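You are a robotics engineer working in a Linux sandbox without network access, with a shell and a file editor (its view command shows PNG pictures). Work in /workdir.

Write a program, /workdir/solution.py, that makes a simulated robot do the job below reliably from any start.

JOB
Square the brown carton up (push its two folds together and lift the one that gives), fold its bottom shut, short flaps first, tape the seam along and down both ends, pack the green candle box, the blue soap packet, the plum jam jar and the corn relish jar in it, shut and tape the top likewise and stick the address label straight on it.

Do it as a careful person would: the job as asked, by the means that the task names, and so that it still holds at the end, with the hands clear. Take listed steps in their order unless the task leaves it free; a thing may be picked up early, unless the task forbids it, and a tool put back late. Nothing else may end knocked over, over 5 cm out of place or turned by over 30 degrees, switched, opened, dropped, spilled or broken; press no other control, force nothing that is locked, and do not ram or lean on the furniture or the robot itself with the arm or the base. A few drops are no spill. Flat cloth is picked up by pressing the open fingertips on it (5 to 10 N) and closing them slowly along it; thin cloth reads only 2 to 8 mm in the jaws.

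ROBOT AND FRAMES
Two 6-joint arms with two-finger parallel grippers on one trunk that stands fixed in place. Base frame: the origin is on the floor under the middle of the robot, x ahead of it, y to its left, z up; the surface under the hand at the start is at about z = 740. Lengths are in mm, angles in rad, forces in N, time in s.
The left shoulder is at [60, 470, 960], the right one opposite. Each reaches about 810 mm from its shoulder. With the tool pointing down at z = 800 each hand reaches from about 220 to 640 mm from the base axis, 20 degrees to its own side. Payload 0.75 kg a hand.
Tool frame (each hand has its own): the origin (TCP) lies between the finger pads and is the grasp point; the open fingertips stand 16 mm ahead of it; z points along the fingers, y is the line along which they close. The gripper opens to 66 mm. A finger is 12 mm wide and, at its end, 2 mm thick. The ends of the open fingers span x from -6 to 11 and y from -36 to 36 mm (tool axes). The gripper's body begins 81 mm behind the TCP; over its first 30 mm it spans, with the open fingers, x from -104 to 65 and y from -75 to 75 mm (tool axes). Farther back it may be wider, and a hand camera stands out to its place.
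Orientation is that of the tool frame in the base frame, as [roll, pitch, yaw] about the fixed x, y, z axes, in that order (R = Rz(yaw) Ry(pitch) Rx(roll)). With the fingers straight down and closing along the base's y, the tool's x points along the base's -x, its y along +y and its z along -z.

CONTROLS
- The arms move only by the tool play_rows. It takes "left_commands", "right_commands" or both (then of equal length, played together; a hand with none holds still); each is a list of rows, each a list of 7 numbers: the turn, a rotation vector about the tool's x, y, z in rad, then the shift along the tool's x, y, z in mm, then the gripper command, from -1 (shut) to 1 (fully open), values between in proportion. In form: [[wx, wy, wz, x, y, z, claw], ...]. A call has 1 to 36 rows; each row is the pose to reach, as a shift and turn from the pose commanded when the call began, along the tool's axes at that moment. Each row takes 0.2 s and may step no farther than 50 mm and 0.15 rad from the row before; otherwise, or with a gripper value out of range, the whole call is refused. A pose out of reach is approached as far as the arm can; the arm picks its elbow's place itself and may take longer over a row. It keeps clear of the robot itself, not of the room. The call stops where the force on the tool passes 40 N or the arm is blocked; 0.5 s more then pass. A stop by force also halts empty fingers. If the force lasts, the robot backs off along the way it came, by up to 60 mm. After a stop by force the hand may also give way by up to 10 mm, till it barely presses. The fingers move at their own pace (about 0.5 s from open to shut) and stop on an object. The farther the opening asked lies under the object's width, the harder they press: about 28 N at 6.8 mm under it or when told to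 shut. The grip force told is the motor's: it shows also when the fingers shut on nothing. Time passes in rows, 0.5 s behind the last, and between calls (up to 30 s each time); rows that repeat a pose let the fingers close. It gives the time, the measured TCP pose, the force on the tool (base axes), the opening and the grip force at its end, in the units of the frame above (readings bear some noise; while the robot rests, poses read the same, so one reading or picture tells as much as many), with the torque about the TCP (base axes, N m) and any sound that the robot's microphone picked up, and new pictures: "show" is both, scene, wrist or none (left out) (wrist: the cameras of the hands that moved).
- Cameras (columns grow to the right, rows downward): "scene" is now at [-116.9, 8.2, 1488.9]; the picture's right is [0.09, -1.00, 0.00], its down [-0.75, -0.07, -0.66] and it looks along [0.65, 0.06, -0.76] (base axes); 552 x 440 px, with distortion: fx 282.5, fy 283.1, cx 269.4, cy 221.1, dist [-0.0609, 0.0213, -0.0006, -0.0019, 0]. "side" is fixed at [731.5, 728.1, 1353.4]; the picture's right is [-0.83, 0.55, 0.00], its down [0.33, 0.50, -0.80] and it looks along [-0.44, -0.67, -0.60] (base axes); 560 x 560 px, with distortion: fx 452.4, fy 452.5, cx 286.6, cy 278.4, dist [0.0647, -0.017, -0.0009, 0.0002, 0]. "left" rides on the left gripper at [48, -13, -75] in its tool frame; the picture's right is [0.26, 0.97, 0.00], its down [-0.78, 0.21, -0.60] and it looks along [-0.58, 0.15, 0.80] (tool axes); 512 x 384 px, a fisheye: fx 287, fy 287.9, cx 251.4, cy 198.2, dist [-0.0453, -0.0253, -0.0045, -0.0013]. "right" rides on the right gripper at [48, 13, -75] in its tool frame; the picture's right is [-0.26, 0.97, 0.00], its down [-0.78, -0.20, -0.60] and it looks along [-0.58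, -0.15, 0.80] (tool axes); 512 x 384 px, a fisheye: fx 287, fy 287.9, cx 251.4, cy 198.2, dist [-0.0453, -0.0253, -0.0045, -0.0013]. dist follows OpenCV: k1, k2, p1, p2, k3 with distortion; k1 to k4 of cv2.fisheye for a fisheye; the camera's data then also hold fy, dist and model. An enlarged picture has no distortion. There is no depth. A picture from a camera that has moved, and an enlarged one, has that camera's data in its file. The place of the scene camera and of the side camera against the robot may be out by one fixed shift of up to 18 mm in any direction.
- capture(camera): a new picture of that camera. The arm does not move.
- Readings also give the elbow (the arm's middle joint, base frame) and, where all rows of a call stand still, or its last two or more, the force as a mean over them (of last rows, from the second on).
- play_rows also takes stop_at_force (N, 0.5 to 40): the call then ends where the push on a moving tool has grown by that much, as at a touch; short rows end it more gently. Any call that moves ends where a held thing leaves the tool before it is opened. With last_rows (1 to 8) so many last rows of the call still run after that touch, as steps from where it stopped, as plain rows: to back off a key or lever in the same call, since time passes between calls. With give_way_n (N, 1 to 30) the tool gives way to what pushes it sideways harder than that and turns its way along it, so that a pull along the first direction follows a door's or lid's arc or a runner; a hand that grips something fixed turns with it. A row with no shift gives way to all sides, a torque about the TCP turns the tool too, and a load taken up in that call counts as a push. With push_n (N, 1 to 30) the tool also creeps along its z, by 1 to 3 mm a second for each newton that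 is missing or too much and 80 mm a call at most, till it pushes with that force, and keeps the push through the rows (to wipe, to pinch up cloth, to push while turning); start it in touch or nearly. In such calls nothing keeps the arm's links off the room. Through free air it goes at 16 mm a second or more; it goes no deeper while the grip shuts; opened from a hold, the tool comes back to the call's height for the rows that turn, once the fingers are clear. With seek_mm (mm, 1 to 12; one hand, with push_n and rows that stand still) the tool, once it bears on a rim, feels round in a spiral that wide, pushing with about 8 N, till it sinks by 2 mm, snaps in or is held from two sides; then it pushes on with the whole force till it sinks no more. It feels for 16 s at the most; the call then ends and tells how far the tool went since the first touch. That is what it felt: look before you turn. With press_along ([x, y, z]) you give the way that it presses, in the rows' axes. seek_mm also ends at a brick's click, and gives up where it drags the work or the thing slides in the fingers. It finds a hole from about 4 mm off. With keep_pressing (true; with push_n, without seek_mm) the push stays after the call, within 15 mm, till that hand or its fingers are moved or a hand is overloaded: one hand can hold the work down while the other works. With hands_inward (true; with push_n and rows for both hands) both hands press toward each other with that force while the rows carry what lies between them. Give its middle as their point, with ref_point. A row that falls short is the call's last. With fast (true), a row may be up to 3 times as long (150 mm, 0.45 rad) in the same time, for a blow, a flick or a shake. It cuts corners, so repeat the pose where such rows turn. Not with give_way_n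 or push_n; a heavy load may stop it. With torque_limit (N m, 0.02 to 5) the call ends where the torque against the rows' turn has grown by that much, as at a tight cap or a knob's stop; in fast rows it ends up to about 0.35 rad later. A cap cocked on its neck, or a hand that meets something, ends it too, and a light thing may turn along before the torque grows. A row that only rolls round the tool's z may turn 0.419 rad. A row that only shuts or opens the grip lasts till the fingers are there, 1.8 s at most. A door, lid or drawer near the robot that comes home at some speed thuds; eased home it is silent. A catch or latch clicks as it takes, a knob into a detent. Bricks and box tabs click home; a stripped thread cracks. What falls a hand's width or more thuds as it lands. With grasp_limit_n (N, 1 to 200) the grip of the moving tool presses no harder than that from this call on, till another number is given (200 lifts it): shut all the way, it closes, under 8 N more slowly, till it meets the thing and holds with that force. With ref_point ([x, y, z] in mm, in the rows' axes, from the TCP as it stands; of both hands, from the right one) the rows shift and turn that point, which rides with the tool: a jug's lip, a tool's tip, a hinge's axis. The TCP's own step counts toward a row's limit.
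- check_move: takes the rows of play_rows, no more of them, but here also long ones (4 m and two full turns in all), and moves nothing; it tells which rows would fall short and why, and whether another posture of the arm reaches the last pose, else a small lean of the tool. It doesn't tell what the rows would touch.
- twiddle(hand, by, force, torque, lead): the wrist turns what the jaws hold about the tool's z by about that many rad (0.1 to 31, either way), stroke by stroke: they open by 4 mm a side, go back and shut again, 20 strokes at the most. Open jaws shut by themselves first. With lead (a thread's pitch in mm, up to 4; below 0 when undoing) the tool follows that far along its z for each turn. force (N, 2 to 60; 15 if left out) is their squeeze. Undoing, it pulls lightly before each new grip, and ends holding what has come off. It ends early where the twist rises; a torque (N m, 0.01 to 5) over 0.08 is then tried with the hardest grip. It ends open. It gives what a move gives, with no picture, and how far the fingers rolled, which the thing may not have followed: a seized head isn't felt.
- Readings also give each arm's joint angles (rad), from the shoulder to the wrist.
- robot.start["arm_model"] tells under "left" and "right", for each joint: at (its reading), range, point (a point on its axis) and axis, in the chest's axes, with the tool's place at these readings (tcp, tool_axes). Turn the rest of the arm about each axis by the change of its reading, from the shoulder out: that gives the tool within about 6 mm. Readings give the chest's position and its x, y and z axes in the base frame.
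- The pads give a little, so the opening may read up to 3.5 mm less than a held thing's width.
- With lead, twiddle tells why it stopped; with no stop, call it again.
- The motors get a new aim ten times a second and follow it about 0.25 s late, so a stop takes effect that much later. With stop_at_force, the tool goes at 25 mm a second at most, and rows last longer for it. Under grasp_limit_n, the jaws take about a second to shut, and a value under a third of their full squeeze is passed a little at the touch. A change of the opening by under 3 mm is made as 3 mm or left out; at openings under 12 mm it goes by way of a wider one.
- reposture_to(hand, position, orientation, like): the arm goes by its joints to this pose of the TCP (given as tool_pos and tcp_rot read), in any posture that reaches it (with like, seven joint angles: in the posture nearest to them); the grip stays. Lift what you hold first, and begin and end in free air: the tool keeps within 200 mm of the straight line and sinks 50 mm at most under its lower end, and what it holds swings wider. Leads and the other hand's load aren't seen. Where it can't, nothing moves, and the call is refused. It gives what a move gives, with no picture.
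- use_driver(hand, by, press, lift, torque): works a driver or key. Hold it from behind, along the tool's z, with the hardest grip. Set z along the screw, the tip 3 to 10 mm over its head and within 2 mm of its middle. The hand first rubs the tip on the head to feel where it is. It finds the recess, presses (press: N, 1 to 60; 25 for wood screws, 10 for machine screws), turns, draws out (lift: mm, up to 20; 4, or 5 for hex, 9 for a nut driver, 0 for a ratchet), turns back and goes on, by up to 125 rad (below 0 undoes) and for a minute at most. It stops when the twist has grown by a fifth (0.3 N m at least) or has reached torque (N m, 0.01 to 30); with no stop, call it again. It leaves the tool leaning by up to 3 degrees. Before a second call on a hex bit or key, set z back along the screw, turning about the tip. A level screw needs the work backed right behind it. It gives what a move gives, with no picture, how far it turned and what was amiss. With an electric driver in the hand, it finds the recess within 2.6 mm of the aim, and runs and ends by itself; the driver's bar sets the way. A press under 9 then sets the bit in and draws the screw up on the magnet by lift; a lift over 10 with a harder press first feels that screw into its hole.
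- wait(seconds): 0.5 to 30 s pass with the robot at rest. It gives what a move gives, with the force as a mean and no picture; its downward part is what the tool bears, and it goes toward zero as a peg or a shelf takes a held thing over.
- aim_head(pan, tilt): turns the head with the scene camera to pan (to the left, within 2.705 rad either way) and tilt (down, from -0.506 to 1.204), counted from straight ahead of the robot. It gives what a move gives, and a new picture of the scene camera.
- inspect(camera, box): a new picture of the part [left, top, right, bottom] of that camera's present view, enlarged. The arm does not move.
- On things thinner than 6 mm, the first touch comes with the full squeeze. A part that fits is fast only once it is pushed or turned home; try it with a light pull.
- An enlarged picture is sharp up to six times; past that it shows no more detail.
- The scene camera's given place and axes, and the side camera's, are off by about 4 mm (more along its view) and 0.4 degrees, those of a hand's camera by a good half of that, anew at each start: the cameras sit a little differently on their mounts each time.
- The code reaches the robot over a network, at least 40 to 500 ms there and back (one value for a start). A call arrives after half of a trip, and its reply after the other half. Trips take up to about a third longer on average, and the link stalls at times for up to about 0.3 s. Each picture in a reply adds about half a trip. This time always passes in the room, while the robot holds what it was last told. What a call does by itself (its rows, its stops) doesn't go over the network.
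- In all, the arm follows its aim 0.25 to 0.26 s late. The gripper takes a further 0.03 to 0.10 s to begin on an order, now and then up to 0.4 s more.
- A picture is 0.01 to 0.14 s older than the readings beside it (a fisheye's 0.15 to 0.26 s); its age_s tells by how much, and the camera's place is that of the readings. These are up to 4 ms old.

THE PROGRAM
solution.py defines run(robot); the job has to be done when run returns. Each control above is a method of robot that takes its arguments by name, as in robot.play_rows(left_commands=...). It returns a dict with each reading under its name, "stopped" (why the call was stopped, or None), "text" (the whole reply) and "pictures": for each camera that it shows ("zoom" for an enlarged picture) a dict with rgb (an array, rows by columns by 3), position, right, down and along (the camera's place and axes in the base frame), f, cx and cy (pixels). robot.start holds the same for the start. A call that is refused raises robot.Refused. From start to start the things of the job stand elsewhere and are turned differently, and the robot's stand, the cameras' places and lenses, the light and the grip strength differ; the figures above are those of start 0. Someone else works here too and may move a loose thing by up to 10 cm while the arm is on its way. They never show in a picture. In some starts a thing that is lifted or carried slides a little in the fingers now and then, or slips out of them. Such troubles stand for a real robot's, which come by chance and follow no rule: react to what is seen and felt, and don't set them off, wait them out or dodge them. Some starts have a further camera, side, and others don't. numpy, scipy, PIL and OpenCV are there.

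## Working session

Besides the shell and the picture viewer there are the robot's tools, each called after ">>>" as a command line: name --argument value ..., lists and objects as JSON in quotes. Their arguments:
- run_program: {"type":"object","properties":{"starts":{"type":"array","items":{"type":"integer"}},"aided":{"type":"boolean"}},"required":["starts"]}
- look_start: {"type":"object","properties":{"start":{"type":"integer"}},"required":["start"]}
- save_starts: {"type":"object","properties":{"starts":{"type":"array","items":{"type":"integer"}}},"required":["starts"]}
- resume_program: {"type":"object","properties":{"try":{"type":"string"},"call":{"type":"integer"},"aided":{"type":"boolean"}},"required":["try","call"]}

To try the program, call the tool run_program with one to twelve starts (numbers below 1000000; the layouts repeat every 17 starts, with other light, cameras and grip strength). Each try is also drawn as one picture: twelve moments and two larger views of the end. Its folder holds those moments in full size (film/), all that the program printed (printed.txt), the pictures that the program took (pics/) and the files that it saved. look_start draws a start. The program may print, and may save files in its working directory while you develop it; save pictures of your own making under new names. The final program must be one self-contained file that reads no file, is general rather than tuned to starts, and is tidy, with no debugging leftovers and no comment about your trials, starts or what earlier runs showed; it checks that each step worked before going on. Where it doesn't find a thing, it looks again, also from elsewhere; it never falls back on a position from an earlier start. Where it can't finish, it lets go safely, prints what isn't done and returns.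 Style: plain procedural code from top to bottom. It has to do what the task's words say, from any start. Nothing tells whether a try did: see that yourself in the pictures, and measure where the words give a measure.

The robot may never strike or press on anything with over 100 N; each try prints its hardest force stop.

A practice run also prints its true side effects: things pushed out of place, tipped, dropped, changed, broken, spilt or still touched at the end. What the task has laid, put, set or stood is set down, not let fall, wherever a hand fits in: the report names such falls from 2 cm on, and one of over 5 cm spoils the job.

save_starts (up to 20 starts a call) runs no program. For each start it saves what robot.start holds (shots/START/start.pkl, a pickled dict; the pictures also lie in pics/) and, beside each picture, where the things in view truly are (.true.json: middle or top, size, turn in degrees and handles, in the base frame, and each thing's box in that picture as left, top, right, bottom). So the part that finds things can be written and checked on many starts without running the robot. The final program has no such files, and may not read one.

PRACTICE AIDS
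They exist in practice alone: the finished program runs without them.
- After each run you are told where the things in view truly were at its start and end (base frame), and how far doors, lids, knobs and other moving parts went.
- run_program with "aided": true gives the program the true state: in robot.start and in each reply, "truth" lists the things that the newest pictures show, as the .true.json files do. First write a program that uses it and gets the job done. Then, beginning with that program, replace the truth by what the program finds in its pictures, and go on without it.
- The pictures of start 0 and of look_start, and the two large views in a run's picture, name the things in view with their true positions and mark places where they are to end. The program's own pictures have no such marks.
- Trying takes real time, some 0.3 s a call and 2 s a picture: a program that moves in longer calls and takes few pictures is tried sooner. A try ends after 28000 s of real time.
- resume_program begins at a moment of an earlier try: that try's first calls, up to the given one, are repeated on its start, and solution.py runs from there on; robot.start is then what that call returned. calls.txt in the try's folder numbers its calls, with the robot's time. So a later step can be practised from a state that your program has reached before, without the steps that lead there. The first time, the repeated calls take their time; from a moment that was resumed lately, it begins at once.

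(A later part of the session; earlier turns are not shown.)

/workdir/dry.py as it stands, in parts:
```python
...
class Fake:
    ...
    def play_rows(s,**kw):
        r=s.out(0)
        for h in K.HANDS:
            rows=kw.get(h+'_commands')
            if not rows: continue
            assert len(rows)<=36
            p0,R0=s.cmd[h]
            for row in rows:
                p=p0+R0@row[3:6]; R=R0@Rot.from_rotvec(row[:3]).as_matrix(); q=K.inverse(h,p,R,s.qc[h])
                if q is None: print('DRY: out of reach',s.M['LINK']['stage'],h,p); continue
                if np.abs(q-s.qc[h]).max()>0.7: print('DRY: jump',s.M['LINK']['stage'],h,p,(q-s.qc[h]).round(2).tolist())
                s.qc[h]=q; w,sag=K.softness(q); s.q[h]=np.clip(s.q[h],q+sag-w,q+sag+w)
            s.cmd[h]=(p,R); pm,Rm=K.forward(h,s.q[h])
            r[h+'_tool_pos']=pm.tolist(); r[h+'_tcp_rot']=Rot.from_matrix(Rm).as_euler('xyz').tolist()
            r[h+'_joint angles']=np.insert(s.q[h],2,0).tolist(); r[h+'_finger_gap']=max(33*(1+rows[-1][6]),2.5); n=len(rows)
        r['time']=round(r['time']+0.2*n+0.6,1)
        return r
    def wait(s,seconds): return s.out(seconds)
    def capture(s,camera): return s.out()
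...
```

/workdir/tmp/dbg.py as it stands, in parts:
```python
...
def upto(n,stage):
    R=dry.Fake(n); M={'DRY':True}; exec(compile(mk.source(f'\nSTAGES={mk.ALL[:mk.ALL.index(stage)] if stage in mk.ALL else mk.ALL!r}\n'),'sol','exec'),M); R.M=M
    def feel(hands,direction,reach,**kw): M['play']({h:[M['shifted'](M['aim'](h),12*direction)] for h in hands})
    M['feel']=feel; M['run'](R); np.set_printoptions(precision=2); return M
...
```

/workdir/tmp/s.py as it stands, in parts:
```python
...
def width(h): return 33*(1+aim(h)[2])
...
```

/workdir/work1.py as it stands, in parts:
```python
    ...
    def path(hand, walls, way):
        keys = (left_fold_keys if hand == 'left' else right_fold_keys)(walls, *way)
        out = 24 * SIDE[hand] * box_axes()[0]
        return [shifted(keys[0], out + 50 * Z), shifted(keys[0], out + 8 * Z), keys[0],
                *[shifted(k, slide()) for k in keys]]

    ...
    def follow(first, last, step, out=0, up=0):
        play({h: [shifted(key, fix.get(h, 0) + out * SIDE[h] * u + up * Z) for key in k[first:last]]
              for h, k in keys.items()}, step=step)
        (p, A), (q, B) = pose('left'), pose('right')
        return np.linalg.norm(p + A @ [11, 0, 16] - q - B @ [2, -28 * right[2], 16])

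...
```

```bash
cd /workdir && export OMP_NUM_THREADS=1 && python3 - <<'E'
s=open('dry.py').read()
s=s.replace("max(33*(1+rows[-1][6]),2.5)","max(33*(1+rows[-1][6]),s.width())").replace("    def wait(s,","    def width(s): return s.M.get('DRY_WIDTH',{}).get(s.M['LINK'].get('stage','').split('(')[0],2.5) if not s.M['LINK'].get('dry width') else s.M['LINK']['dry width']\n    def wait(s,")
open('dry.py','w').write(s)
E
echo "DRY_WIDTH = {'take_gun': 22}" >> dev.py
python3 dry.py 11 | cut -c1-200; cat > tmp/t2.py <<'E'
import sys; sys.path.insert(0,'tmp'); from dbg import *
for n in (8,5):
    M=upto(n,'take_gun'); M['WORLD']['hold']=M['GUN_IN_HAND']@(M['ROLLER']-M['GRIP']),M['GUN_IN_HAND']
    k=M['raising_keys'](); tk=M['taping_key']; print(n); follow(M,'left',[M['shifted'](k[0],60*M['Z']),*k,tk(0,150,60,85),tk(-160,0,0,92),tk(150,0,-60,20)])
E
python3 tmp/t2.py
```

```text
--- 11: 25 calls 56.7 s, cpu 1
   square_up right option 6/8 margin 0.70 q4 0.56 elbow 1.37 {'feeder': -21}
   square_up right option 0/1 margin 0.70 q4 0.56 elbow 1.37 {'feeder': -21}
   square_up left option 32/54 margin 0.46 q4 0.26 elbow 2.13 {'corn relish jar': -2}
   square_up left option 0/1 margin 0.46 q4 0.26 elbow 2.12 {'corn relish jar': -2}
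TROUBLE in square_up the left hand cannot reach [335. 245. 855.] ['square_up:667', 'move:261', 'play:231', 'commands_for:217']
8
[0.26, 1.14, 0.48, -0.22, 1.62, 1.97]
None
None
None
[0.51, 0.98, 0.85, -1.08, 1.43, 2.24]
[0.55, 0.81, 1.3, -1.64, 1.14, 2.56]
[0.48, 0.71, 1.68, 0.68, -1.07, -0.11]
[0.28, 0.7, 1.83, -0.16, -1.21, 0.27]
[0.28, 0.55, 1.85, -0.17, -1.08, 0.3]
[0.21, 0.33, 1.74, -0.54, -0.83, 0.63]
[1.03, -0.33, 2.33, 0.13, -0.68, -0.04]
[1.43, 0.37, 1.7, 0.6, -0.87, -0.57]
[0.32, 0.74, 1.54, -0.54, -0.87, 1.64]

[0.26, 1.14, 0.48, 2.92, -1.62, -1.17]
None
None
None
[0.51, 0.98, 0.85, 2.06, -1.43, -0.9]
[0.55, 0.81, 1.3, 1.5, -1.14, -0.58]
[0.48, 0.71, 1.68, 0.68, -1.07, -0.11]
[0.28, 0.7, 1.83, -0.16, -1.21, 0.27]
[0.28, 0.55, 1.85, -0.17, -1.08, 0.3]
[0.21, 0.33, 1.74, -0.54, -0.83, 0.63]
[1.03, -0.33, 2.33, 0.13, -0.68, -0.04]
[1.43, 0.37, 1.7, 0.6, -0.87, -0.57]
[0.32, 0.74, 1.54, -0.54, -0.87, 1.64]

5
[0.16, 0.34, 1.98, -0.3, 0.92, 2.06]
[0.16, 0.49, 1.99, -0.34, 0.76, 2.13]
[0.24, 0.46, 1.94, -0.48, 0.96, 2.27]
[0.39, 0.38, 1.96, -0.75, 1.15, 2.53]
[0.56, 0.32, 2.1, -1.2, 1.21, 2.81]
[0.64, 0.3, 2.33, 1.37, -1.28, -0.04]
[0.52, 0.35, 2.59, 0.62, -1.52, 0.21]
[0.08, 0.46, 2.67, -0.34, -1.79, 0.19]
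[0.08, 0.14, 2.7, -0.33, -1.52, 0.28]
[-0.04, -0.31, 2.53, -0.73, -1.08, 0.72]
[1.13, -0.37, 2.37, 0.29, -0.7, -0.19]
[1.49, 0.36, 1.71, 0.66, -0.91, -0.62]
[0.34, 0.67, 1.67, -0.49, -0.92, 1.58]

[0.16, 0.34, 1.98, 2.85, -0.92, -1.08]
[0.16, 0.49, 1.99, 2.8, -0.76, -1.01]
[0.24, 0.46, 1.94, 2.66, -0.96, -0.87]
[0.39, 0.38, 1.96, 2.39, -1.15, -0.61]
[0.56, 0.32, 2.1, 1.94, -1.21, -0.33]
[0.64, 0.3, 2.33, 1.37, -1.28, -0.04]
[0.52, 0.35, 2.59, 0.62, -1.52, 0.21]
[0.08, 0.46, 2.67, -0.34, -1.79, 0.19]
[0.08, 0.14, 2.7, -0.33, -1.52, 0.28]
[-0.04, -0.31, 2.53, -0.73, -1.08, 0.72]
[1.13, -0.37, 2.37, 0.29, -0.7, -0.19]
[1.49, 0.36, 1.71, 0.66, -0.91, -0.62]
[0.34, 0.67, 1.67, -0.49, -0.92, 1.58]
```

```bash
cd /workdir; ls; cat stages.txt; wc -l *.py; cat core.py
```

```text
core.py
dev.py
dry.py
lib2.py
mk.py
model.py
old
pics
runs
shots
solution.py
stages.txt
start0
tmp
vis.py
work1.py
work2.py
survey
square_up
stand_up
fold_bottom_short_flaps
fold_long_flaps
take_gun
tape_seam
put_gun_back
   480 core.py
   112 dev.py
    53 dry.py
   324 lib2.py
    17 mk.py
    57 model.py
   928 solution.py
    26 vis.py
   334 work1.py
   130 work2.py
  2461 total
"""Make up a carton, pack it, tape it shut and label it.

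Lengths are in mm and angles in degrees; only joint angles are in rad.
A key is what a hand is to reach: (position, axes, opening of the jaws).
"""
import cv2
import numpy as np
from scipy.spatial.transform import Rotation

HANDS = ('left', 'right')
SIDE = {'left': 1.0, 'right': -1.0}
X, Y, Z = np.eye(3)
TABLE = 740.0
OPEN = 66.0
LIMITS = np.array([[-3.0, 3.0], [-1.78, 1.19], [0.07, 3.07],
                   [-3.0, 3.0], [-1.80, 2.16], [-3.0, 3.0]])
ELBOW = np.array([59.55, 0.0, 300.0])
UPPER_ARM, FOREARM, HAND = np.linalg.norm(ELBOW), 300.0, 199.7
CRANK = np.arctan2(ELBOW[0], ELBOW[2])

LINK = {}   # the robot and its last reply
ARM = {}    # for each hand: its aim, its command and what it carries
WORLD = {}  # what has been seen


class Trouble(Exception):
    """A step did not work."""


# ---------------------------------------------------------------- geometry

def sind(a):
    return np.sin(np.radians(a))


def cosd(a):
    return np.cos(np.radians(a))


def unit(v):
    return np.asarray(v, float) / np.linalg.norm(v)


def turn(axis, degrees):
    return Rotation.from_rotvec(unit(axis) * np.radians(degrees)).as_matrix()


def about_z(rad):
    c, s = np.cos(rad), np.sin(rad)
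    return np.array([[c, -s, 0], [s, c, 0], [0, 0, 1.0]])


def about_y(rad):
    c, s = np.cos(rad), np.sin(rad)
    return np.array([[c, 0, s], [0, 1.0, 0], [-s, 0, c]])


def rotvec(R):
    return Rotation.from_matrix(R).as_rotvec()


def angle_between(A, B):
    return np.degrees(np.arccos(np.clip((np.trace(A.T @ B) - 1) / 2, -1, 1)))


def wrap(degrees, period=360):
    return (degrees + period / 2) % period - period / 2


def heading(yaw):
    return np.array([cosd(yaw), sind(yaw), 0.0])


def yaw_of(v):
    return np.degrees(np.arctan2(v[1], v[0]))


def axes(z, y):
    """Tool axes with the fingers along z, closing as nearly as can be along y."""
    z = unit(z)
    y = unit(y - z * (y @ z))
    return np.column_stack([np.cross(y, z), y, z])


def leaning(toward, lean, flip=1):
    """Fingers down, tips leaning one way and side by side; flip=1 turns the camera that way."""
    return axes(toward * sind(lean) - Z * cosd(lean), flip * np.cross(toward, Z))


def tips_at(point, R, opening, finger=0):
    """The key that puts one fingertip (finger=1 or -1, along y) or their middle at a point."""
    return point - R @ [2, finger * (opening / 2 + 1), 16], R, opening


def shifted(key, shift, opening=None):
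    return key[0] + shift, key[1], key[2] if opening is None else opening


def blend(a, b, t):
    R = a[1] @ Rotation.from_rotvec(rotvec(a[1].T @ b[1]) * t).as_matrix()
    return a[0] + (b[0] - a[0]) * t, R, b[2]


def divide(paths, step, bend):
    """Cut paths that are played together into steps of at most that length and angle."""
    out = {h: [] for h in paths}
    for i in range(1, len(next(iter(paths.values())))):
        size = max(max(np.linalg.norm(p[i][0] - p[i - 1][0]) / step,
                       angle_between(p[i][1], p[i - 1][1]) / bend) for p in paths.values())
        n = max(1, int(np.ceil(size - 1e-6)))
        for h, p in paths.items():
            out[h] += [blend(p[i - 1], p[i], (j + 1) / n) for j in range(n)]
    return out


# -------------------------------------------------------------- kinematics

def shoulder(hand):
    return np.array([60.0, 470.0 * SIDE[hand], 960.0])


def forward(hand, q):
    s = -SIDE[hand]
    waist = about_z(s * q[0])
    fore = waist @ about_y(q[1] + q[2])
    R = fore @ about_z(s * q[3]) @ about_y(q[4]) @ about_z(s * q[5])
    return shoulder(hand) + waist @ about_y(q[1]) @ ELBOW + FOREARM * fore[:, 2] + HAND * R[:, 2], R


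def joint_margin(q):
    return min((q - LIMITS[:, 0]).min(), (LIMITS[:, 1] - q).min())


def postures(hand, position, R):
    """The joint angles, within their ranges, that give this pose."""
    s = -SIDE[hand]
    w = position - HAND * R[:, 2] - shoulder(hand)
    d = np.linalg.norm(w)
    if not 60 < d < UPPER_ARM + FOREARM - 1:
        return []
    waist = np.arctan2(w[1], w[0])
    pitch = np.arctan2(np.hypot(w[0], w[1]), w[2])
    upper = pitch - CRANK - np.arccos((UPPER_ARM**2 + d * d - FOREARM**2) / (2 * UPPER_ARM * d))
    fore = pitch + np.arccos((FOREARM**2 + d * d - UPPER_ARM**2) / (2 * FOREARM * d))
    M = (about_z(waist) @ about_y(fore)).T @ R
    found = [np.array([s * waist, upper, fore - upper, s * np.arctan2(k * M[1, 2], k * M[0, 2]),
                       k * np.arccos(np.clip(M[2, 2], -1, 1)),
                       s * np.arctan2(k * M[2, 1], -k * M[2, 0])]) for k in (1, -1)]
    return [q for q in found if joint_margin(q) > 0]


def inverse(hand, position, R, near):
    return min(postures(hand, position, R), key=lambda q: np.abs(q - near).sum(), default=None)


def softness(q):
    """How far each joint trails its command through friction, and how far it sags."""
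    reach = UPPER_ARM * np.sin(q[1] + CRANK) + FOREARM * np.sin(q[1] + q[2])
    return (np.array([4, 11 + 0.021 * reach, 9.5, 4, 6, 4]) / 1000,
            np.array([0, 0.07 * (reach - 235), 0, 0, 3, 0]) / 1000)


# ---------------------------------------------------------------- readings

def joints(hand):
    return np.delete(np.array(LINK['reply'][hand + '_joint angles'], float), 2)


def pose(hand):
    reply = LINK['reply']
    return (np.array(reply[hand + '_tool_pos'], float),
            Rotation.from_euler('xyz', reply[hand + '_tcp_rot']).as_matrix())


def gap(hand):
    return LINK['reply'][hand + '_finger_gap']


def aim(hand):
    return ARM[hand]['aim']


def lag(hand, direction):
    """How far the hand stays behind its aim: a measure of how hard it presses."""
    return (aim(hand)[0] - pose(hand)[0]) @ direction


def read_posture(hand):
    q = inverse(hand, *pose(hand), joints(hand))
    return joints(hand) if q is None else q


# ------------------------------------------------------------------ motion

def adopt(hand):
    """Take the measured pose for the commanded one, as the robot does after a stop."""
    arm, q = ARM[hand], read_posture(hand)
    friction, sag = softness(q)
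    arm.update(command=pose(hand), aim=(*pose(hand), arm['aim'][2]), q=q, target=q + arm['bias'],
               slack=np.clip((sag - arm['bias']) / friction, -1, 1))


def connect(robot):
    LINK.update(robot=robot, reply=robot.start)
    for hand in HANDS:
        ARM[hand] = {'aim': (None, None, OPEN), 'bias': np.zeros(6), 'load': None}
        adopt(hand)


def commands_for(hand, keys):
    """Commands that lead the soft joints through the keys, and the arm's state after them."""
    arm = dict(ARM[hand])
    out = [(*arm['command'], arm['aim'][2])]
    for position, R, opening in keys:
        q = inverse(hand, position, R, arm['q'])
        if q is None or np.abs(q - arm['q']).max() > 0.7:
            raise Trouble(f'the {hand} hand cannot reach {position.round()}')
        target = q + arm['bias']
        slack = np.clip(arm['slack'] + (target - arm['target']) / 0.001, -1, 1)
        arm.update(q=q, target=target, slack=slack, aim=(position, R, opening))
        friction, sag = softness(q)
        out.append((*forward(hand, target + friction * slack - sag), opening))
    return out, arm


def play(keys, step=25.0, bend=6.0, **options):
    """Move through {hand: [key, ...]}, by at most step mm and bend degrees a row."""
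    count = max(len(k) for k in keys.values())
    wanted = divide({h: [aim(h), *k, *[k[-1]] * (count - len(k))] for h, k in keys.items()},
                    step, bend)
    planned = {h: commands_for(h, k) for h, k in wanted.items()}
    path = divide({h: p[0] for h, p in planned.items()}, 49.0, 8.45)
    total = len(next(iter(path.values())))
    size = int(np.ceil(total / np.ceil(total / 36)))
    ARM.update({h: p[1] for h, p in planned.items()})
    for first in range(0, total, size):
        rows = {}
        for h in path:
            p0, R0 = ARM[h]['command']
            part = path[h][first:first + size]
            rows[h + '_commands'] = [[*map(float, (*rotvec(R0.T @ R), *R0.T @ (p - p0))),
                                      float(np.clip(w / 33 - 1, -1, 1))] for p, R, w in part]
            ARM[h]['command'] = part[-1][:2]
        reply = LINK['reply'] = LINK['robot'].play_rows(**rows, **options)
        LINK['heard'] = LINK.get('heard', '') + ''.join(
            line for line in reply['text'].split('\n') if 'heard' in line)
        short = [h for h in path if h + ' hand out of reach' in reply['text']]
        for h in path if reply['stopped'] else short:
            adopt(h)
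        if short:
            raise Trouble(f'the {short[0]} hand fell short')
        if reply['stopped']:
            if 'held thing' not in reply['stopped'] or any(ARM[h]['load'] is not None for h in path):
                raise Trouble(reply['stopped'])
            row = first + int(reply['stopped'].split('row ')[1].split()[0].strip(':')) - 1
            return play({h: k[row * len(k) // total:] for h, k in wanted.items()},
                        step, bend, **options)


def move(hand, *keys, **options):
    play({hand: keys}, **options)


def nudge(hand, shift, opening=None, **options):
    move(hand, shifted(aim(hand), shift, opening), **options)


def withdraw(hand, distance, **options):
    nudge(hand, -distance * aim(hand)[1][:, 2], **options)


def jaws(hand, opening, **options):
    move(hand, *[shifted(aim(hand), 0, opening)] * 3, **options)


def settle(*hands, rounds=3):
    """Correct the joints until the hands stand where they are aimed."""
    for _ in range(rounds):
        off = [h for h in hands if np.linalg.norm(pose(h)[0] - aim(h)[0]) > 1.2
               or angle_between(pose(h)[1], aim(h)[1]) > 1.2]
        if not off:
            return
        for h in off:
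            error = ARM[h]['q'] - read_posture(h)
            error[np.abs(error) < 0.0015] = 0
            ARM[h]['bias'] = np.clip(ARM[h]['bias'] + 0.8 * error, -0.04, 0.04)
        play({h: [aim(h)] for h in off})


def feel(hands, direction, reach, step=3.0, press=2.5):
    """Step along a direction until each hand trails by press mm more than it did."""
    before = {h: lag(h, direction) for h in hands}
    for _ in range(int(reach / step)):
        play({h: [shifted(aim(h), step * direction)] for h in hands})
        hands = [h for h in hands if lag(h, direction) - before[h] < press]
        if not hands:
            return
    raise Trouble(f'the {hands[0]} hand felt nothing')


def bear_down(hand, press, most=12):
    """Lower or raise the aim until the hand trails it by press mm; return the change."""
    change = 0
    for _ in range(3):
        step = np.clip(change + press - lag(hand, -Z), -most, most) - change
        if abs(step) < 2:
            break
        nudge(hand, -step * Z, step=5)
        change += step
    return -change * Z


# ---------------------------------------------------------------- planning

def block(centre, size, R=np.eye(3)):
    return np.asarray(centre, float), np.asarray(size, float) / 2, R


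ROOM = {'table': block([500, 0, TABLE - 100], [2000, 3000, 200]),
        'stand': block([-20, 0, 790], [400, 1400, 130])}


def hand_balls(opening):
    """Balls (x, y, z, radius) that stand for the hand, in tool axes."""
    finger = ((-3, 2, 13, 3), (8, 2, 13, 3), (-5, 4, 0, 6), (9, 4, 0, 6), (-10, 7, -20, 8),
              (11, 7, -20, 8), (-17, 13, -42, 10), (13, 13, -42, 10), (0, 12, -62, 16))
    balls = [(x, s * (opening / 2 + y), z, r) for s in (1, -1) for x, y, z, r in finger]
    balls += [(x, s * y, -87, 14) for s in (1, -1) for x in (-10, 10) for y in (12, 37, 62)]
    balls += [(49, 0, -75, 16), (-45, 0, -110, 15), (-76, 0, -103, 25), (-100, 0, -103, 25),
              (0, 0, -122, 33), (0, 0, -160, 33), (0, 0, -200, 33)]
    return np.array(balls, float)


def arm_balls(hand, Q, opening):
    """Centres and radii of the balls that stand for the arm and its load in the postures Q."""
    Q, s = np.atleast_2d(Q), -SIDE[hand]
    upper = Rotation.from_euler('ZY', np.c_[s * Q[:, 0], Q[:, 1]])
    fore = Rotation.from_euler('ZY', np.c_[s * Q[:, 0], Q[:, 1] + Q[:, 2]])
    R = (fore * Rotation.from_euler('ZYZ', np.c_[s * Q[:, 3], Q[:, 4], s * Q[:, 5]])).as_matrix()
    elbow = (shoulder(hand) + upper.apply(ELBOW))[:, None]
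    wrist = elbow + fore.apply(FOREARM * Z)[:, None]
    balls = hand_balls(opening)
    if ARM[hand]['load'] is not None:
        balls = np.vstack([balls, ARM[hand]['load']])
    t = np.arange(1, 7)[None, :, None] / 6
    centres = [wrist + np.einsum('nij,mj->nmi', R, balls[:, :3] + HAND * Z),
               wrist + (elbow - wrist) * t, elbow + (shoulder(hand) - elbow) * t[:, :3]]
    return np.concatenate(centres, 1), np.r_[balls[:, 3], 40, 40, 28, 28, 30, 40, 35, 35, 35]


def clearances(hand, Q, opening, skip=()):
    """For each thing, how far the arm keeps from it in each of the postures Q."""
    centres, radii = arm_balls(hand, Q, opening)
    out = {}
    for name, (centre, half, R) in {**ROOM, **WORLD['blocks']}.items():
        if name not in skip:
            d = np.abs((centres - centre) @ R) - half
            outside = np.linalg.norm(np.maximum(d, 0), axis=2)
            out[name] = (outside + np.minimum(d.max(2), 0) - radii).min(1)
    if 'arm' not in skip:
        other = HANDS[hand == 'left']
        theirs, their_radii = arm_balls(other, ARM[other]['q'], aim(other)[2])
        d = np.linalg.norm(centres[:, :, None] - theirs, axis=3) - radii[:, None] - their_radii
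        out['arm'] = d.min((1, 2)) - 10
    return out


def clearance(hand, Q, opening, skip=()):
    return np.min(list(clearances(hand, Q, opening, skip).values()), 0)


def trace(hand, keys, q):
    """The postures along the keys from q on, or None where the arm cannot follow."""
    out = [q]
    for position, R, _ in divide({hand: keys}, 30, 7)[hand]:
        q = inverse(hand, position, R, out[-1])
        if q is None or np.abs(q - out[-1]).max() > 0.6:
            return None
        out.append(q)
    return np.array(out)


def choose(hand, options, skip=('carton', 'arm'), held=False):
    """Of some lists of keys, the number of the one with most to spare, and its first posture.

    With held, the arm has to begin in the kind of posture that it has now.
    """
    found = []
    for i, keys in enumerate(options):
        for q in postures(hand, *keys[0][:2]):
            change = np.abs(q - ARM[hand]['q'])
            Q = None if held and change[3:].max() > 1.5 else trace(hand, keys, q)
            if Q is None:
                continue
            room = clearances(hand, Q, max(k[2] for k in keys), skip)
            room['table'] = room['table'] + 15
            room = np.min(list(room.values()))
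            spare = min(0.2, *map(joint_margin, Q))
            bent = min(0.35, np.abs(Q[:, 4]).min(), 1.5 * (Q[:, 2].min() - CRANK))
            found.append((50 * spare + 30 * bent + min(room, 15) - 0.25 * change.sum() - 0.1 * i, i, q))
    if not found:
        raise Trouble(f'the {hand} hand cannot reach {options[0][0][0].round()}')
    return max(found, key=lambda f: f[0])[1:]


def room_along(hand, keys, thing):
    """How far the arm keeps from a thing along the keys."""
    Q = trace(hand, keys, choose(hand, [keys])[1])
    return clearances(hand, Q, max(k[2] for k in keys))[thing].min()


def free_way(hand, goal, opening):
    """Postures that lead round the things to the goal posture."""
    start, rng, best = ARM[hand]['q'], np.random.default_rng(0), None
    room_start, room_goal = clearance(hand, [start, goal], opening) - 2
    for i in range(500):
        spread = min(0.5, 0.1 + i / 300) * np.array([0.7, 0.6, 0.7, 1, 1, 1])
        vias = [np.clip(start + (goal - start) * t + rng.normal([0, -0.15, 0, 0, 0, 0], spread),
                        LIMITS[:, 0] + 0.1, LIMITS[:, 1] - 0.1)
                for t in ([], [0.5], [0.1, 0.9])[min(i, 1 + i % 2)]]
        nodes = [start, *vias, goal]
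        path = np.vstack([np.linspace(a, b, int(np.abs(b - a).max() / 0.07) + 2)[1:]
                          for a, b in zip(nodes, nodes[1:])])
        need = np.minimum(25, np.minimum(room_start + 60 * np.abs(path - start).max(1),
                                         room_goal + 60 * np.abs(path - goal).max(1)))
        lack = max(0, (need - clearance(hand, path, opening)).max())
        twist = np.abs(np.diff(path[:, 3]))[np.abs(path[1:, 4]) < 0.2].sum()
        cost = len(path) + 20 * lack + 8 * twist
        if best is None or cost < best[0]:
            best = cost, lack, path
        if best[1] == 0 and (i == 0 or i > 40):
            break
    if best[1] > 15:
        raise Trouble(f'no free way for the {hand} hand')
    return best[2]


def travel(hand, goal, opening, step=48):
    """Go round the things to the goal posture."""
    ARM[hand]['bias'] = np.zeros(6)
    for _ in range(3):
        path = free_way(hand, goal, max(opening, aim(hand)[2]))
        try:
            move(hand, *[(*forward(hand, q), opening) for q in path], step=step, bend=8)
        except Trouble as trouble:
            if 'fell short' not in str(trouble):
                raise
        if np.abs(joints(hand) - goal).max() < 0.3:
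            return
        ARM[hand]['q'] = read_posture(hand)
    raise Trouble(f'the {hand} arm does not take the posture')


def approach(options, look, skip=('carton', 'arm')):
    """Bring each hand to the start of its best list of keys, look again, and return the lists.

    options gives each hand a function that makes the lists from what was last seen.
    """
    for _ in range(4):
        picked = {}
        for hand, make in options.items():
            lists = make()
            picked[hand], q = choose(hand, lists, skip)
            travel(hand, q, lists[picked[hand]][0][2])
        look()
        keys = {hand: make()[picked[hand]] for hand, make in options.items()}
        if all(np.linalg.norm(k[0][0] - aim(h)[0]) < 18 for h, k in keys.items()):
            play({h: k[:1] for h, k in keys.items()})
            settle(*keys)
            return keys
    raise Trouble('the work does not stay put')


def park(*hands):
    """Stand clear of the work and of the head camera's view."""
    for hand in hands:
        out = heading(15 * SIDE[hand])
        position = shoulder(hand) + 260 * out + 130 * Z
        q = max(postures(hand, position, leaning(out, 0, -1)), key=joint_margin)
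        travel(hand, q, aim(hand)[2])
```

```bash
cd /workdir; cat model.py; cat work1.py
```

```text
# --------------------------------------------------------------- the carton
# Carton axes: u runs along the long walls (away from the right arm), n across them
# (toward the left arm). A point (a, b, c) is counted from the middle of the upper opening.

LONG, SHORT, HIGH, FLAP, CARD = 240.0, 170.0, 101.0, 85.0, 3.5
RIM = {'standing': TABLE + FLAP + HIGH + 1, 'upright': TABLE + HIGH + 2}
GOODS = {'green candle box': (100, 40, 40), 'blue soap packet': (70, 45, 30),
         'plum jam jar': (52, 52, 67), 'corn relish jar': (52, 52, 67)}


def box_axes():
    u = WORLD['box']['u']
    return u, np.cross(Z, u)


def set_box(**changes):
    """Note how the carton is: its state, its middle on the table, u and the walls' angle."""
    box = WORLD.setdefault('box', {})
    box.update(changes)
    box['middle'] = np.r_[box['middle'][:2], TABLE]
    u, n = box_axes()
    length = LONG + SHORT * abs(cosd(box['wall'])) + 2 * CARD
    width = SHORT * sind(box['wall']) + 2 * CARD
    if box['state'] == 'lying':
        size = np.array([length, HIGH + 2 * FLAP, width])
    else:
        size = np.array([length, width, RIM[box['state']] - TABLE + box.get('flaps_up', FLAP)])
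        size[1] += 2 * box.get('spread', 0)
    WORLD['blocks']['carton'] = block(box['middle'] + Z * size[2] / 2, size, np.c_[u, n, Z])


def at(a, b, c):
    u, n = box_axes()
    return WORLD['box']['middle'] + a * u + b * n + (RIM[WORLD['box']['state']] - TABLE + c) * Z


def where(point):
    return np.array([*box_axes(), Z]) @ (point - at(0, 0, 0))


def on_long_flap(side, a, r, fold):
    """A point on a long flap's outer face, r from its crease; side=1 is the left arm's side."""
    return at(a, side * (SHORT / 2 + 1 - r * sind(fold) + 2 * cosd(fold)),
              r * cosd(fold) + 2 * sind(fold))


def on_short_flap(end, b, r, fold):
    """A point on a short flap's outer face, r from its crease; end=1 is the far end."""
    return at(end * (LONG / 2 - r * sind(fold) + 2 * cosd(fold)), b,
              r * cosd(fold) + 2 * sind(fold) - 4)


def slanting(azimuth, lean, flip):
    """Fingers down, their tips leaning the way that is turned from u toward n by azimuth."""
    return leaning(turn(Z, azimuth) @ WORLD['box']['u'], lean, flip)


# ------------------------------------------------- squaring and standing up

STATION_YAW = 35.0


def left_fold_keys(walls, share, swing, tilt, offset):
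    """The edge of the shut left fingertips follows the left fold, which stays on the table."""
    u, n = box_axes()
    keys = []
    for wall in walls:
        squeeze = np.interp(wall, [25, 75], [14, 4])
        along = (LONG + SHORT) / 2 + 1 - squeeze - share * SHORT * (1 - cosd(wall))
        point = WORLD['box']['middle'] + along * u + offset * n + np.interp(wall, [40, 88], [6, 8.5]) * Z
        R = turn(u, -tilt) @ turn(Z, swing) @ leaning(-u, max(22, wall - 56))
        keys.append((point - R @ [11, 0, 16], R, 0))
    return keys


def right_fold_keys(walls, share, offset, flip):
    """The outer right fingertip sits in the groove of the right fold and leads it along its arc.

    From square on, the inner fingertip presses on top and the outer one lies behind the wall.
    """
    u, n = box_axes()

    def key(wall, radius, inward, up, lean, opening, finger):
        along = (SHORT - (LONG + SHORT) / 2 - 1 - radius * cosd(wall)
                 - share * SHORT * (1 - cosd(min(wall, 88))) + inward)
        point = WORLD['box']['middle'] + along * u + offset * n + (4.5 + radius * sind(wall) + up) * Z
        return tips_at(point, axes(u * sind(lean) - Z * cosd(lean), flip * u), opening, finger * flip)

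    keys = []
    for wall in walls:
        if wall <= 88:
            keys.append(key(wall, SHORT - np.interp(wall, [30, 80], [0, 6]),
                            np.interp(wall, [25, 75], [13, 0]), 0, 12, 54, -1))
        elif wall <= 91:
            keys.append(key(88, SHORT, 55, -8, 25 * (wall == 91), 54 if wall == 89 else OPEN, 1))
        else:
            keys.append(key(wall, SHORT, 55 - 28 * np.tan(np.radians(wall - 90)),
                            np.interp(wall, [100, 125], [-8, -2]), 25, OPEN, 1))
    return keys


def push_off_feeder():
    """Slide the flat carton away from the label feeder, to make room for the right hand."""
    def keys(offset, lean):
        u, n = box_axes()
        R = leaning(u, lean)
        fold = WORLD['box']['middle'] - (LONG + SHORT) / 2 * u + offset * n + 3 * Z - R @ [11, 0, 16]
        return [(fold + along * u + up * Z, R, 0) for along, up in ((30, 110), (-6, 45), (-12, 0), (55, 0), (45, 60))]

    way = approach({'right': lambda: [keys(offset, lean) for offset in (20, 40, 70, 100) for lean in (0, -12)]},
                   look_at_carton)['right']
    move('right', *way[1:], step=10)
    set_box(middle=WORLD['box']['middle'] + 50 * WORLD['box']['u'])
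    look_at_carton()


def square_up():
    """Push the folds together and lift the right one; bend the walls past square to set them."""
    rise, grip, beyond = np.r_[2, 8:89:4], [89, 90, 90, 91], np.r_[92:129:4, 124:99:-4]

    def slide():
        u, n = box_axes()
        nearest = WORLD['box']['middle'][0] - (LONG + SHORT) / 2 * abs(u[0]) - (HIGH / 2 + FLAP) * abs(n[0])
        return -n * max(0, 205 - nearest)

    def path(hand, walls, way):
        keys = (left_fold_keys if hand == 'left' else right_fold_keys)(walls, *way)
        out = 24 * SIDE[hand] * box_axes()[0]
        return [shifted(keys[0], out + 50 * Z), shifted(keys[0], out + 8 * Z), keys[0],
                *[shifted(k, slide()) for k in keys]]

    def best(hand, ways, walls):
        return ways[choose(hand, [path(hand, walls, way) for way in ways])[0]]

    walls = [2, 8, 30, 60, 88, 91, 128]
    rights = [(0.4, offset, flip) for offset in (0, 20, -20, 40) for flip in (1, -1)]
    if room_along('right', path('right', walls, best('right', rights, walls)), 'feeder') < 8:
        push_off_feeder()
    offset = best('right', rights, walls)[1]
    left = best('left', [(share, swing, tilt, across) for swing in (0, -20, 20) for tilt in (0, 20, 35)
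                         for share in (0.8, 0.4, 0) for across in (0, 35, -25) if abs(across - offset) < 50],
                [2, 30, 55, 70, 88])
    right = best('right', [(left[0], offset, flip) for flip in (1, -1)], walls)
    keys = approach({'left': lambda: [path('left', rise, left)],
                     'right': lambda: [path('right', [*rise, *grip, *beyond], right)]}, look_at_carton)
    u, fix, moved = box_axes()[0], {}, slide()

    def follow(first, last, step, out=0, up=0):
        play({h: [shifted(key, fix.get(h, 0) + out * SIDE[h] * u + up * Z) for key in k[first:last]]
              for h, k in keys.items()}, step=step)
        (p, A), (q, B) = pose('left'), pose('right')
        return np.linalg.norm(p + A @ [11, 0, 16] - q - B @ [2, -28 * right[2], 16])

    def feel_table(at_key):
        follow(at_key, at_key + 1, 20, 24, 6)
        settle(*HANDS)
        feel(HANDS, -Z, 30)
        fix.update({h: Z * ((pose(h)[0] - k[at_key][0])[2] + (10.2 if h == 'right' else -0.5))
                    for h, k in keys.items()})
        follow(at_key, at_key + 1, 5, 22)

    if moved.any():
        feel_table(2)
        follow(2, 4, 6, 5)
    for change in (0, 2, -2):
        feel_table(3)
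        fix['right'] += change * Z
        span = follow(3, 4, 5)
        note('squeezed')
        now = follow(4, 11, 12)
        note(f'lifted {span:.1f} {now:.1f}'); zoom_on(aim('right')[0], 220); log(true_carton()[3])
        if now < span - 7:
            break
        follow(3, 4, 12)
    else:
        raise Trouble('no fold gives')
    square = 3 + len(rise)
    follow(11, square, 14)
    note('arc')
    move('right', shifted(keys['right'][square], fix['right']), step=8, bend=4)
    fix['right'] += bear_down('right', 11)
    move('right', *[shifted(k, fix['right']) for k in keys['right'][square + 1:square + 4]], step=8, bend=4)
    fix['right'] += bear_down('right', 11)
    note('caged'); zoom_on(aim('right')[0], 220); log(true_carton()[3])
    move('left', shifted(aim('left'), 15 * u + 10 * Z), shifted(aim('left'), 70 * u + 110 * Z),
         shifted(aim('left'), 150 * u + 240 * Z), step=30)
    move('right', *[shifted(k, fix['right']) for k in keys['right'][square + 4:]], step=12)
    note('bent')
    front = WORLD['box']['middle'] + moved + (SHORT / 2 - left[0] * SHORT * (1 - cosd(88))) * u
    set_box(middle=front - SHORT / 2 * cosd(100) * u, wall=100)
    look_at_carton()
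    if WORLD['box']['wall'] < 80:
        raise Trouble('the carton did not open')


def upper_wall():
    """The middle of the lying carton's upper wall."""
    box = WORLD['box']
    return (box['middle'] - SHORT / 2 * cosd(box['wall']) * box['u']
            + (SHORT * sind(box['wall']) + 1.5 * CARD) * Z)


def carrying_keys(slant, offset, delay, flip):
    """Pinch the upper bottom flap, then carry the carton, bottom up, to the station."""
    u, n = box_axes()
    start, goal = upper_wall(), WORLD['station']

    def key(wall, M, bent, opening):
        flap, normal = M @ [0, cosd(bent), sind(bent)], M @ [0, -sind(bent), cosd(bent)]
        point = wall + M @ [offset, HIGH / 2, 0] + (FLAP - 17) * flap
        return point, axes(M[:, 0] * sind(slant) - flap * cosd(slant), flip * normal), opening

    lying = np.c_[u, n, Z]
    pinch = key(start, lying, 16, OPEN)
    keys = [shifted(pinch, -55 * pinch[1][:, 2] - 16 * Z), shifted(pinch, -12 * Z), shifted(pinch, 0, 0)]
    for t, height in ((0, 125), (0.05, 175), (0.15, 190), (0.3, 200), (0.5, 200), (0.75, 190), (1, 170), (1, 134)):
        M = turn(Z, (STATION_YAW - yaw_of(u)) * t**delay) @ turn(u, 90 * t) @ lying
        middle = (start + (goal - start) * t) * [1, 1, 0] + (TABLE + height) * Z
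        keys.append(key(middle + M @ [-20 * t, 0, SHORT / 2], M, 16 + 10 * min(1, 2 * t), 0))
    return keys + [shifted(keys[-1], 0, OPEN), shifted(keys[-1], -55 * keys[-1][1][:, 2], OPEN)]


def stand_up():
    """The left hand keeps the carton open while the right one takes it and stands it up."""
    def holding():
        point = upper_wall() + 55 * WORLD['box']['u']
        keys = [tips_at(point, slanting(azimuth, lean, flip), 0) for azimuth in (180, 210, 240)
                for lean in (25, 40) for flip in (1, -1)]
        return [[shifted(k, 45 * Z), shifted(k, -3 * Z), shifted(k, 60 * Z)] for k in keys]

    held = approach({'left': holding}, look_at_carton, ('carton',))['left']
    move('left', held[1], step=12)
    bear_down('left', 6)
    nudge('right', 45 * Z - 15 * WORLD['box']['u'], step=12)
    look_at_carton()
    if WORLD['box']['wall'] < 75:
        raise Trouble('the carton fell shut again')
    ways = [(slant, offset, delay, flip) for slant in (35, 45, 25) for offset in (0, -35)
            for delay in (1, 0.5, 2) for flip in (1, -1)]
    keys = approach({'right': lambda: [carrying_keys(*way) for way in ways]}, look_at_carton)['right']
    move('right', keys[1], step=15)
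    move('right', keys[2], keys[2], keys[2], step=5)
    note('pinched')
    if not 1 < gap('right') < 7:
        raise Trouble('the flap is not between the fingers')
    move('left', held[2], step=20)
    park('left')
    move('right', *keys[3:-3], step=22)
    note('hanging')
    move('right', keys[-3], step=8)
    jaws('right', OPEN)
    move('right', keys[-1], step=15)
    set_box(state='standing', middle=WORLD['station'], u=heading(STATION_YAW), wall=72)
    look_at_carton()


# --------------------------------------------------------- folding the flaps

def front_wall():
    """The middle of the front wall's upper crease, also while the carton is askew."""
    wall = WORLD['box']['wall']
    return at((SHORT / 2 + 2) * cosd(wall), (SHORT / 2 + 2) * sind(wall), 0)


def pinching_keys(lean, flip):
    """Pinch the front flap from above and draw the carton into its place."""
    def key(crease, u, opening):
        R = axes(-Z * cosd(lean) - u * sind(lean), flip * np.cross(Z, u))
        return tips_at(crease + 40 * u + 61 * Z, R, opening)

    u = heading(STATION_YAW)
    place = WORLD['station'] + (SHORT / 2 + 2) * np.cross(Z, u) + (RIM['standing'] - TABLE - 1) * Z
    pinch = key(front_wall(), WORLD['box']['u'], OPEN)
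    return [shifted(pinch, 55 * Z), pinch, shifted(pinch, 0, 0), key(place, u, 0)]


def squaring_keys(lean):
    """Push the near flap beside the pinched wall: the carton comes square and the flap folds in."""
    u, n = box_axes()

    def key(wall, inward, height, opening, across):
        back = -u * cosd(wall) - n * sind(wall)
        out = np.cross(back, Z)
        point = front_wall() - (LONG / 2 + 2) * u + across * back + (2 - inward) * out + (height - 2) * Z
        return tips_at(point, leaning(-out, lean, -1), opening)

    wall = min(WORLD['box']['wall'], 90)
    steps = ((0, 36, 3, 52, 50), (15, 42, 6, 52, 50), (30, 50, 8, 52, 50), (45, 55, 8, 40, 58),
             (60, 55, 6, 28, 68), (75, 52, 4, 16, 78), (90, 48, 2, 0, 80), (105, 46, 0, 0, 80))
    return [key(wall - 8, -25, 36, 52, 50), key(wall, 0, 36, 52, 50)] + [
        key(90, r * sind(fold) + more, r * cosd(fold), opening, across)
        for fold, r, more, opening, across in steps]


def creasing_keys(end, first, last, roll, flip):
    """Astride an end wall, one finger folds the short flap in and squeezes it against the wall.

    Bent that far, the flap springs back only to level.
    """
    u, n = box_axes()
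    R = axes(-(Z * cosd(roll) + n * sind(roll)) * cosd(24) - end * u * sind(24), flip * end * u)
    steps = ((0, 66, 66), (25, 62, 66), (45, 56, 66), (70, 50, 66), (90, 48, 66), (110, 48, 66),
             (125, 47, 58), (140, 44, 44), (155, 40, 26), (165, 38, 15), (170, 38, 8))
    keys = [tips_at(on_short_flap(end, 0, r, fold), R, opening, -flip)
            for fold, r, opening in steps if first <= fold <= last]
    way_out = [k for k in keys[:0:-1]] + [shifted(keys[1], 55 * Z - 15 * end * u)]
    return [shifted(keys[0], 20 * end * u + 8 * Z)] + keys + way_out


def crease(hand, end, first, last=170):
    keys = approach({hand: lambda: [creasing_keys(end, first, last, roll, flip)
                                    for roll in (0, 10, 20, 30, -10) for flip in (1, -1)]},
                    look_at_carton)[hand]
    half = len(keys) // 2 + 1
    move(hand, *keys[1:half], step=6)
    note('creased')
    move(hand, *keys[half:], step=10)


def fold_bottom_short_flaps():
    keys = approach({'left': lambda: [pinching_keys(lean, flip) for lean in (0, 10, 20) for flip in (1, -1)]},
                    look_at_carton)['left']
    move('left', keys[1], step=15)
    jaws('left', 0)
    if not 1 < gap('left') < 7:
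        raise Trouble('the front flap is not between the fingers')
    move('left', keys[3], step=12)
    u = heading(STATION_YAW)
    set_box(middle=WORLD['station'] - SHORT / 2 * cosd(WORLD['box']['wall']) * u, u=u)
    look_at_carton()
    keys = approach({'right': lambda: [squaring_keys(lean) for lean in (55, 50)]}, look_at_carton)['right']
    move('right', *keys[1:], step=6)
    settle('right')
    set_box(middle=WORLD['station'], wall=88)
    look_at_carton()
    if WORLD['box']['wall'] < 83:
        raise Trouble('the carton is not square')
    R = aim('right')[1]
    move('right', tips_at(on_short_flap(-1, 0, 48, 80), R, 0), tips_at(on_short_flap(-1, 0, 52, 50), R, 10),
         tips_at(at(-128, 0, 48), R, 40), tips_at(at(-140, 0, 10), R, 56), tips_at(at(-136, 0, -22), R, 56),
         tips_at(at(-127, 0, -22), R, 56), step=14)
    jaws('left', OPEN)
    nudge('left', 60 * Z)
    crease('left', 1, 0)
    withdraw('right', 30)
    crease('right', -1, 25)
    look_at_carton()


def front_flap_keys(lean, flip):
    R = slanting(-90, lean, flip)
    keys = [tips_at(on_long_flap(1, 88, 60, fold), R, 0) for fold in range(0, 91, 15)]
    return [shifted(keys[0], 25 * box_axes()[1]), *keys, shifted(keys[-1], -5 * Z)]


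def back_flap_keys(lean, flip):
    """The shut fingers fold the back flap; then one of them reaches over to the front flap."""
    R = slanting(40, lean, flip)
    keys = [tips_at(on_long_flap(-1, 80, 60, fold), R, 0) for fold in range(0, 91, 15)]
    point, raised = on_long_flap(-1, 80, 60, 90) - 6 * Z, turn(turn(Z, 40) @ box_axes()[0], 12) @ R
    return [shifted(keys[0], -25 * box_axes()[1]), *keys, shifted(keys[-1], -5 * Z),
            tips_at(point, raised, 0, flip), *[tips_at(point, raised, w, flip) for w in (22, 44, OPEN)],
            tips_at(point - 4 * Z, R, OPEN, flip)]


def fold_long_flaps():
    keys = approach({'left': lambda: [front_flap_keys(lean, flip) for lean in (40, 45) for flip in (1, -1)],
                     'right': lambda: [back_flap_keys(lean, flip) for lean in (45, 50) for flip in (1, -1)]},
                    look_at_carton)
    count = len(keys['left'])
    play({h: k[1:count] for h, k in keys.items()}, step=7)
    note('folded'); look_at_carton()
    move('right', *keys['right'][count:], step=7, bend=4)
    bear_down('right', 13)
    note('holding')
    n = box_axes()[1]
    move('left', shifted(aim('left'), 20 * n + 40 * Z), shifted(aim('left'), 100 * n + 100 * Z))
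    set_box(flaps_up=0)
    look_at_carton()


def survey():
    WORLD['blocks'] = {}
    park(*HANDS)
    look_at_table()
    middle = WORLD['box']['middle']
    foot, slope = max(545, middle[0] + 200), turn(Y, -38)
    WORLD['blocks']['leaflet'] = block([foot, -30, TABLE] + slope @ [150, 0, -50], [300, 580, 100], slope)
    WORLD['station'] = np.array([np.clip(middle[0] - 55, 365, 392), 5, TABLE])
```

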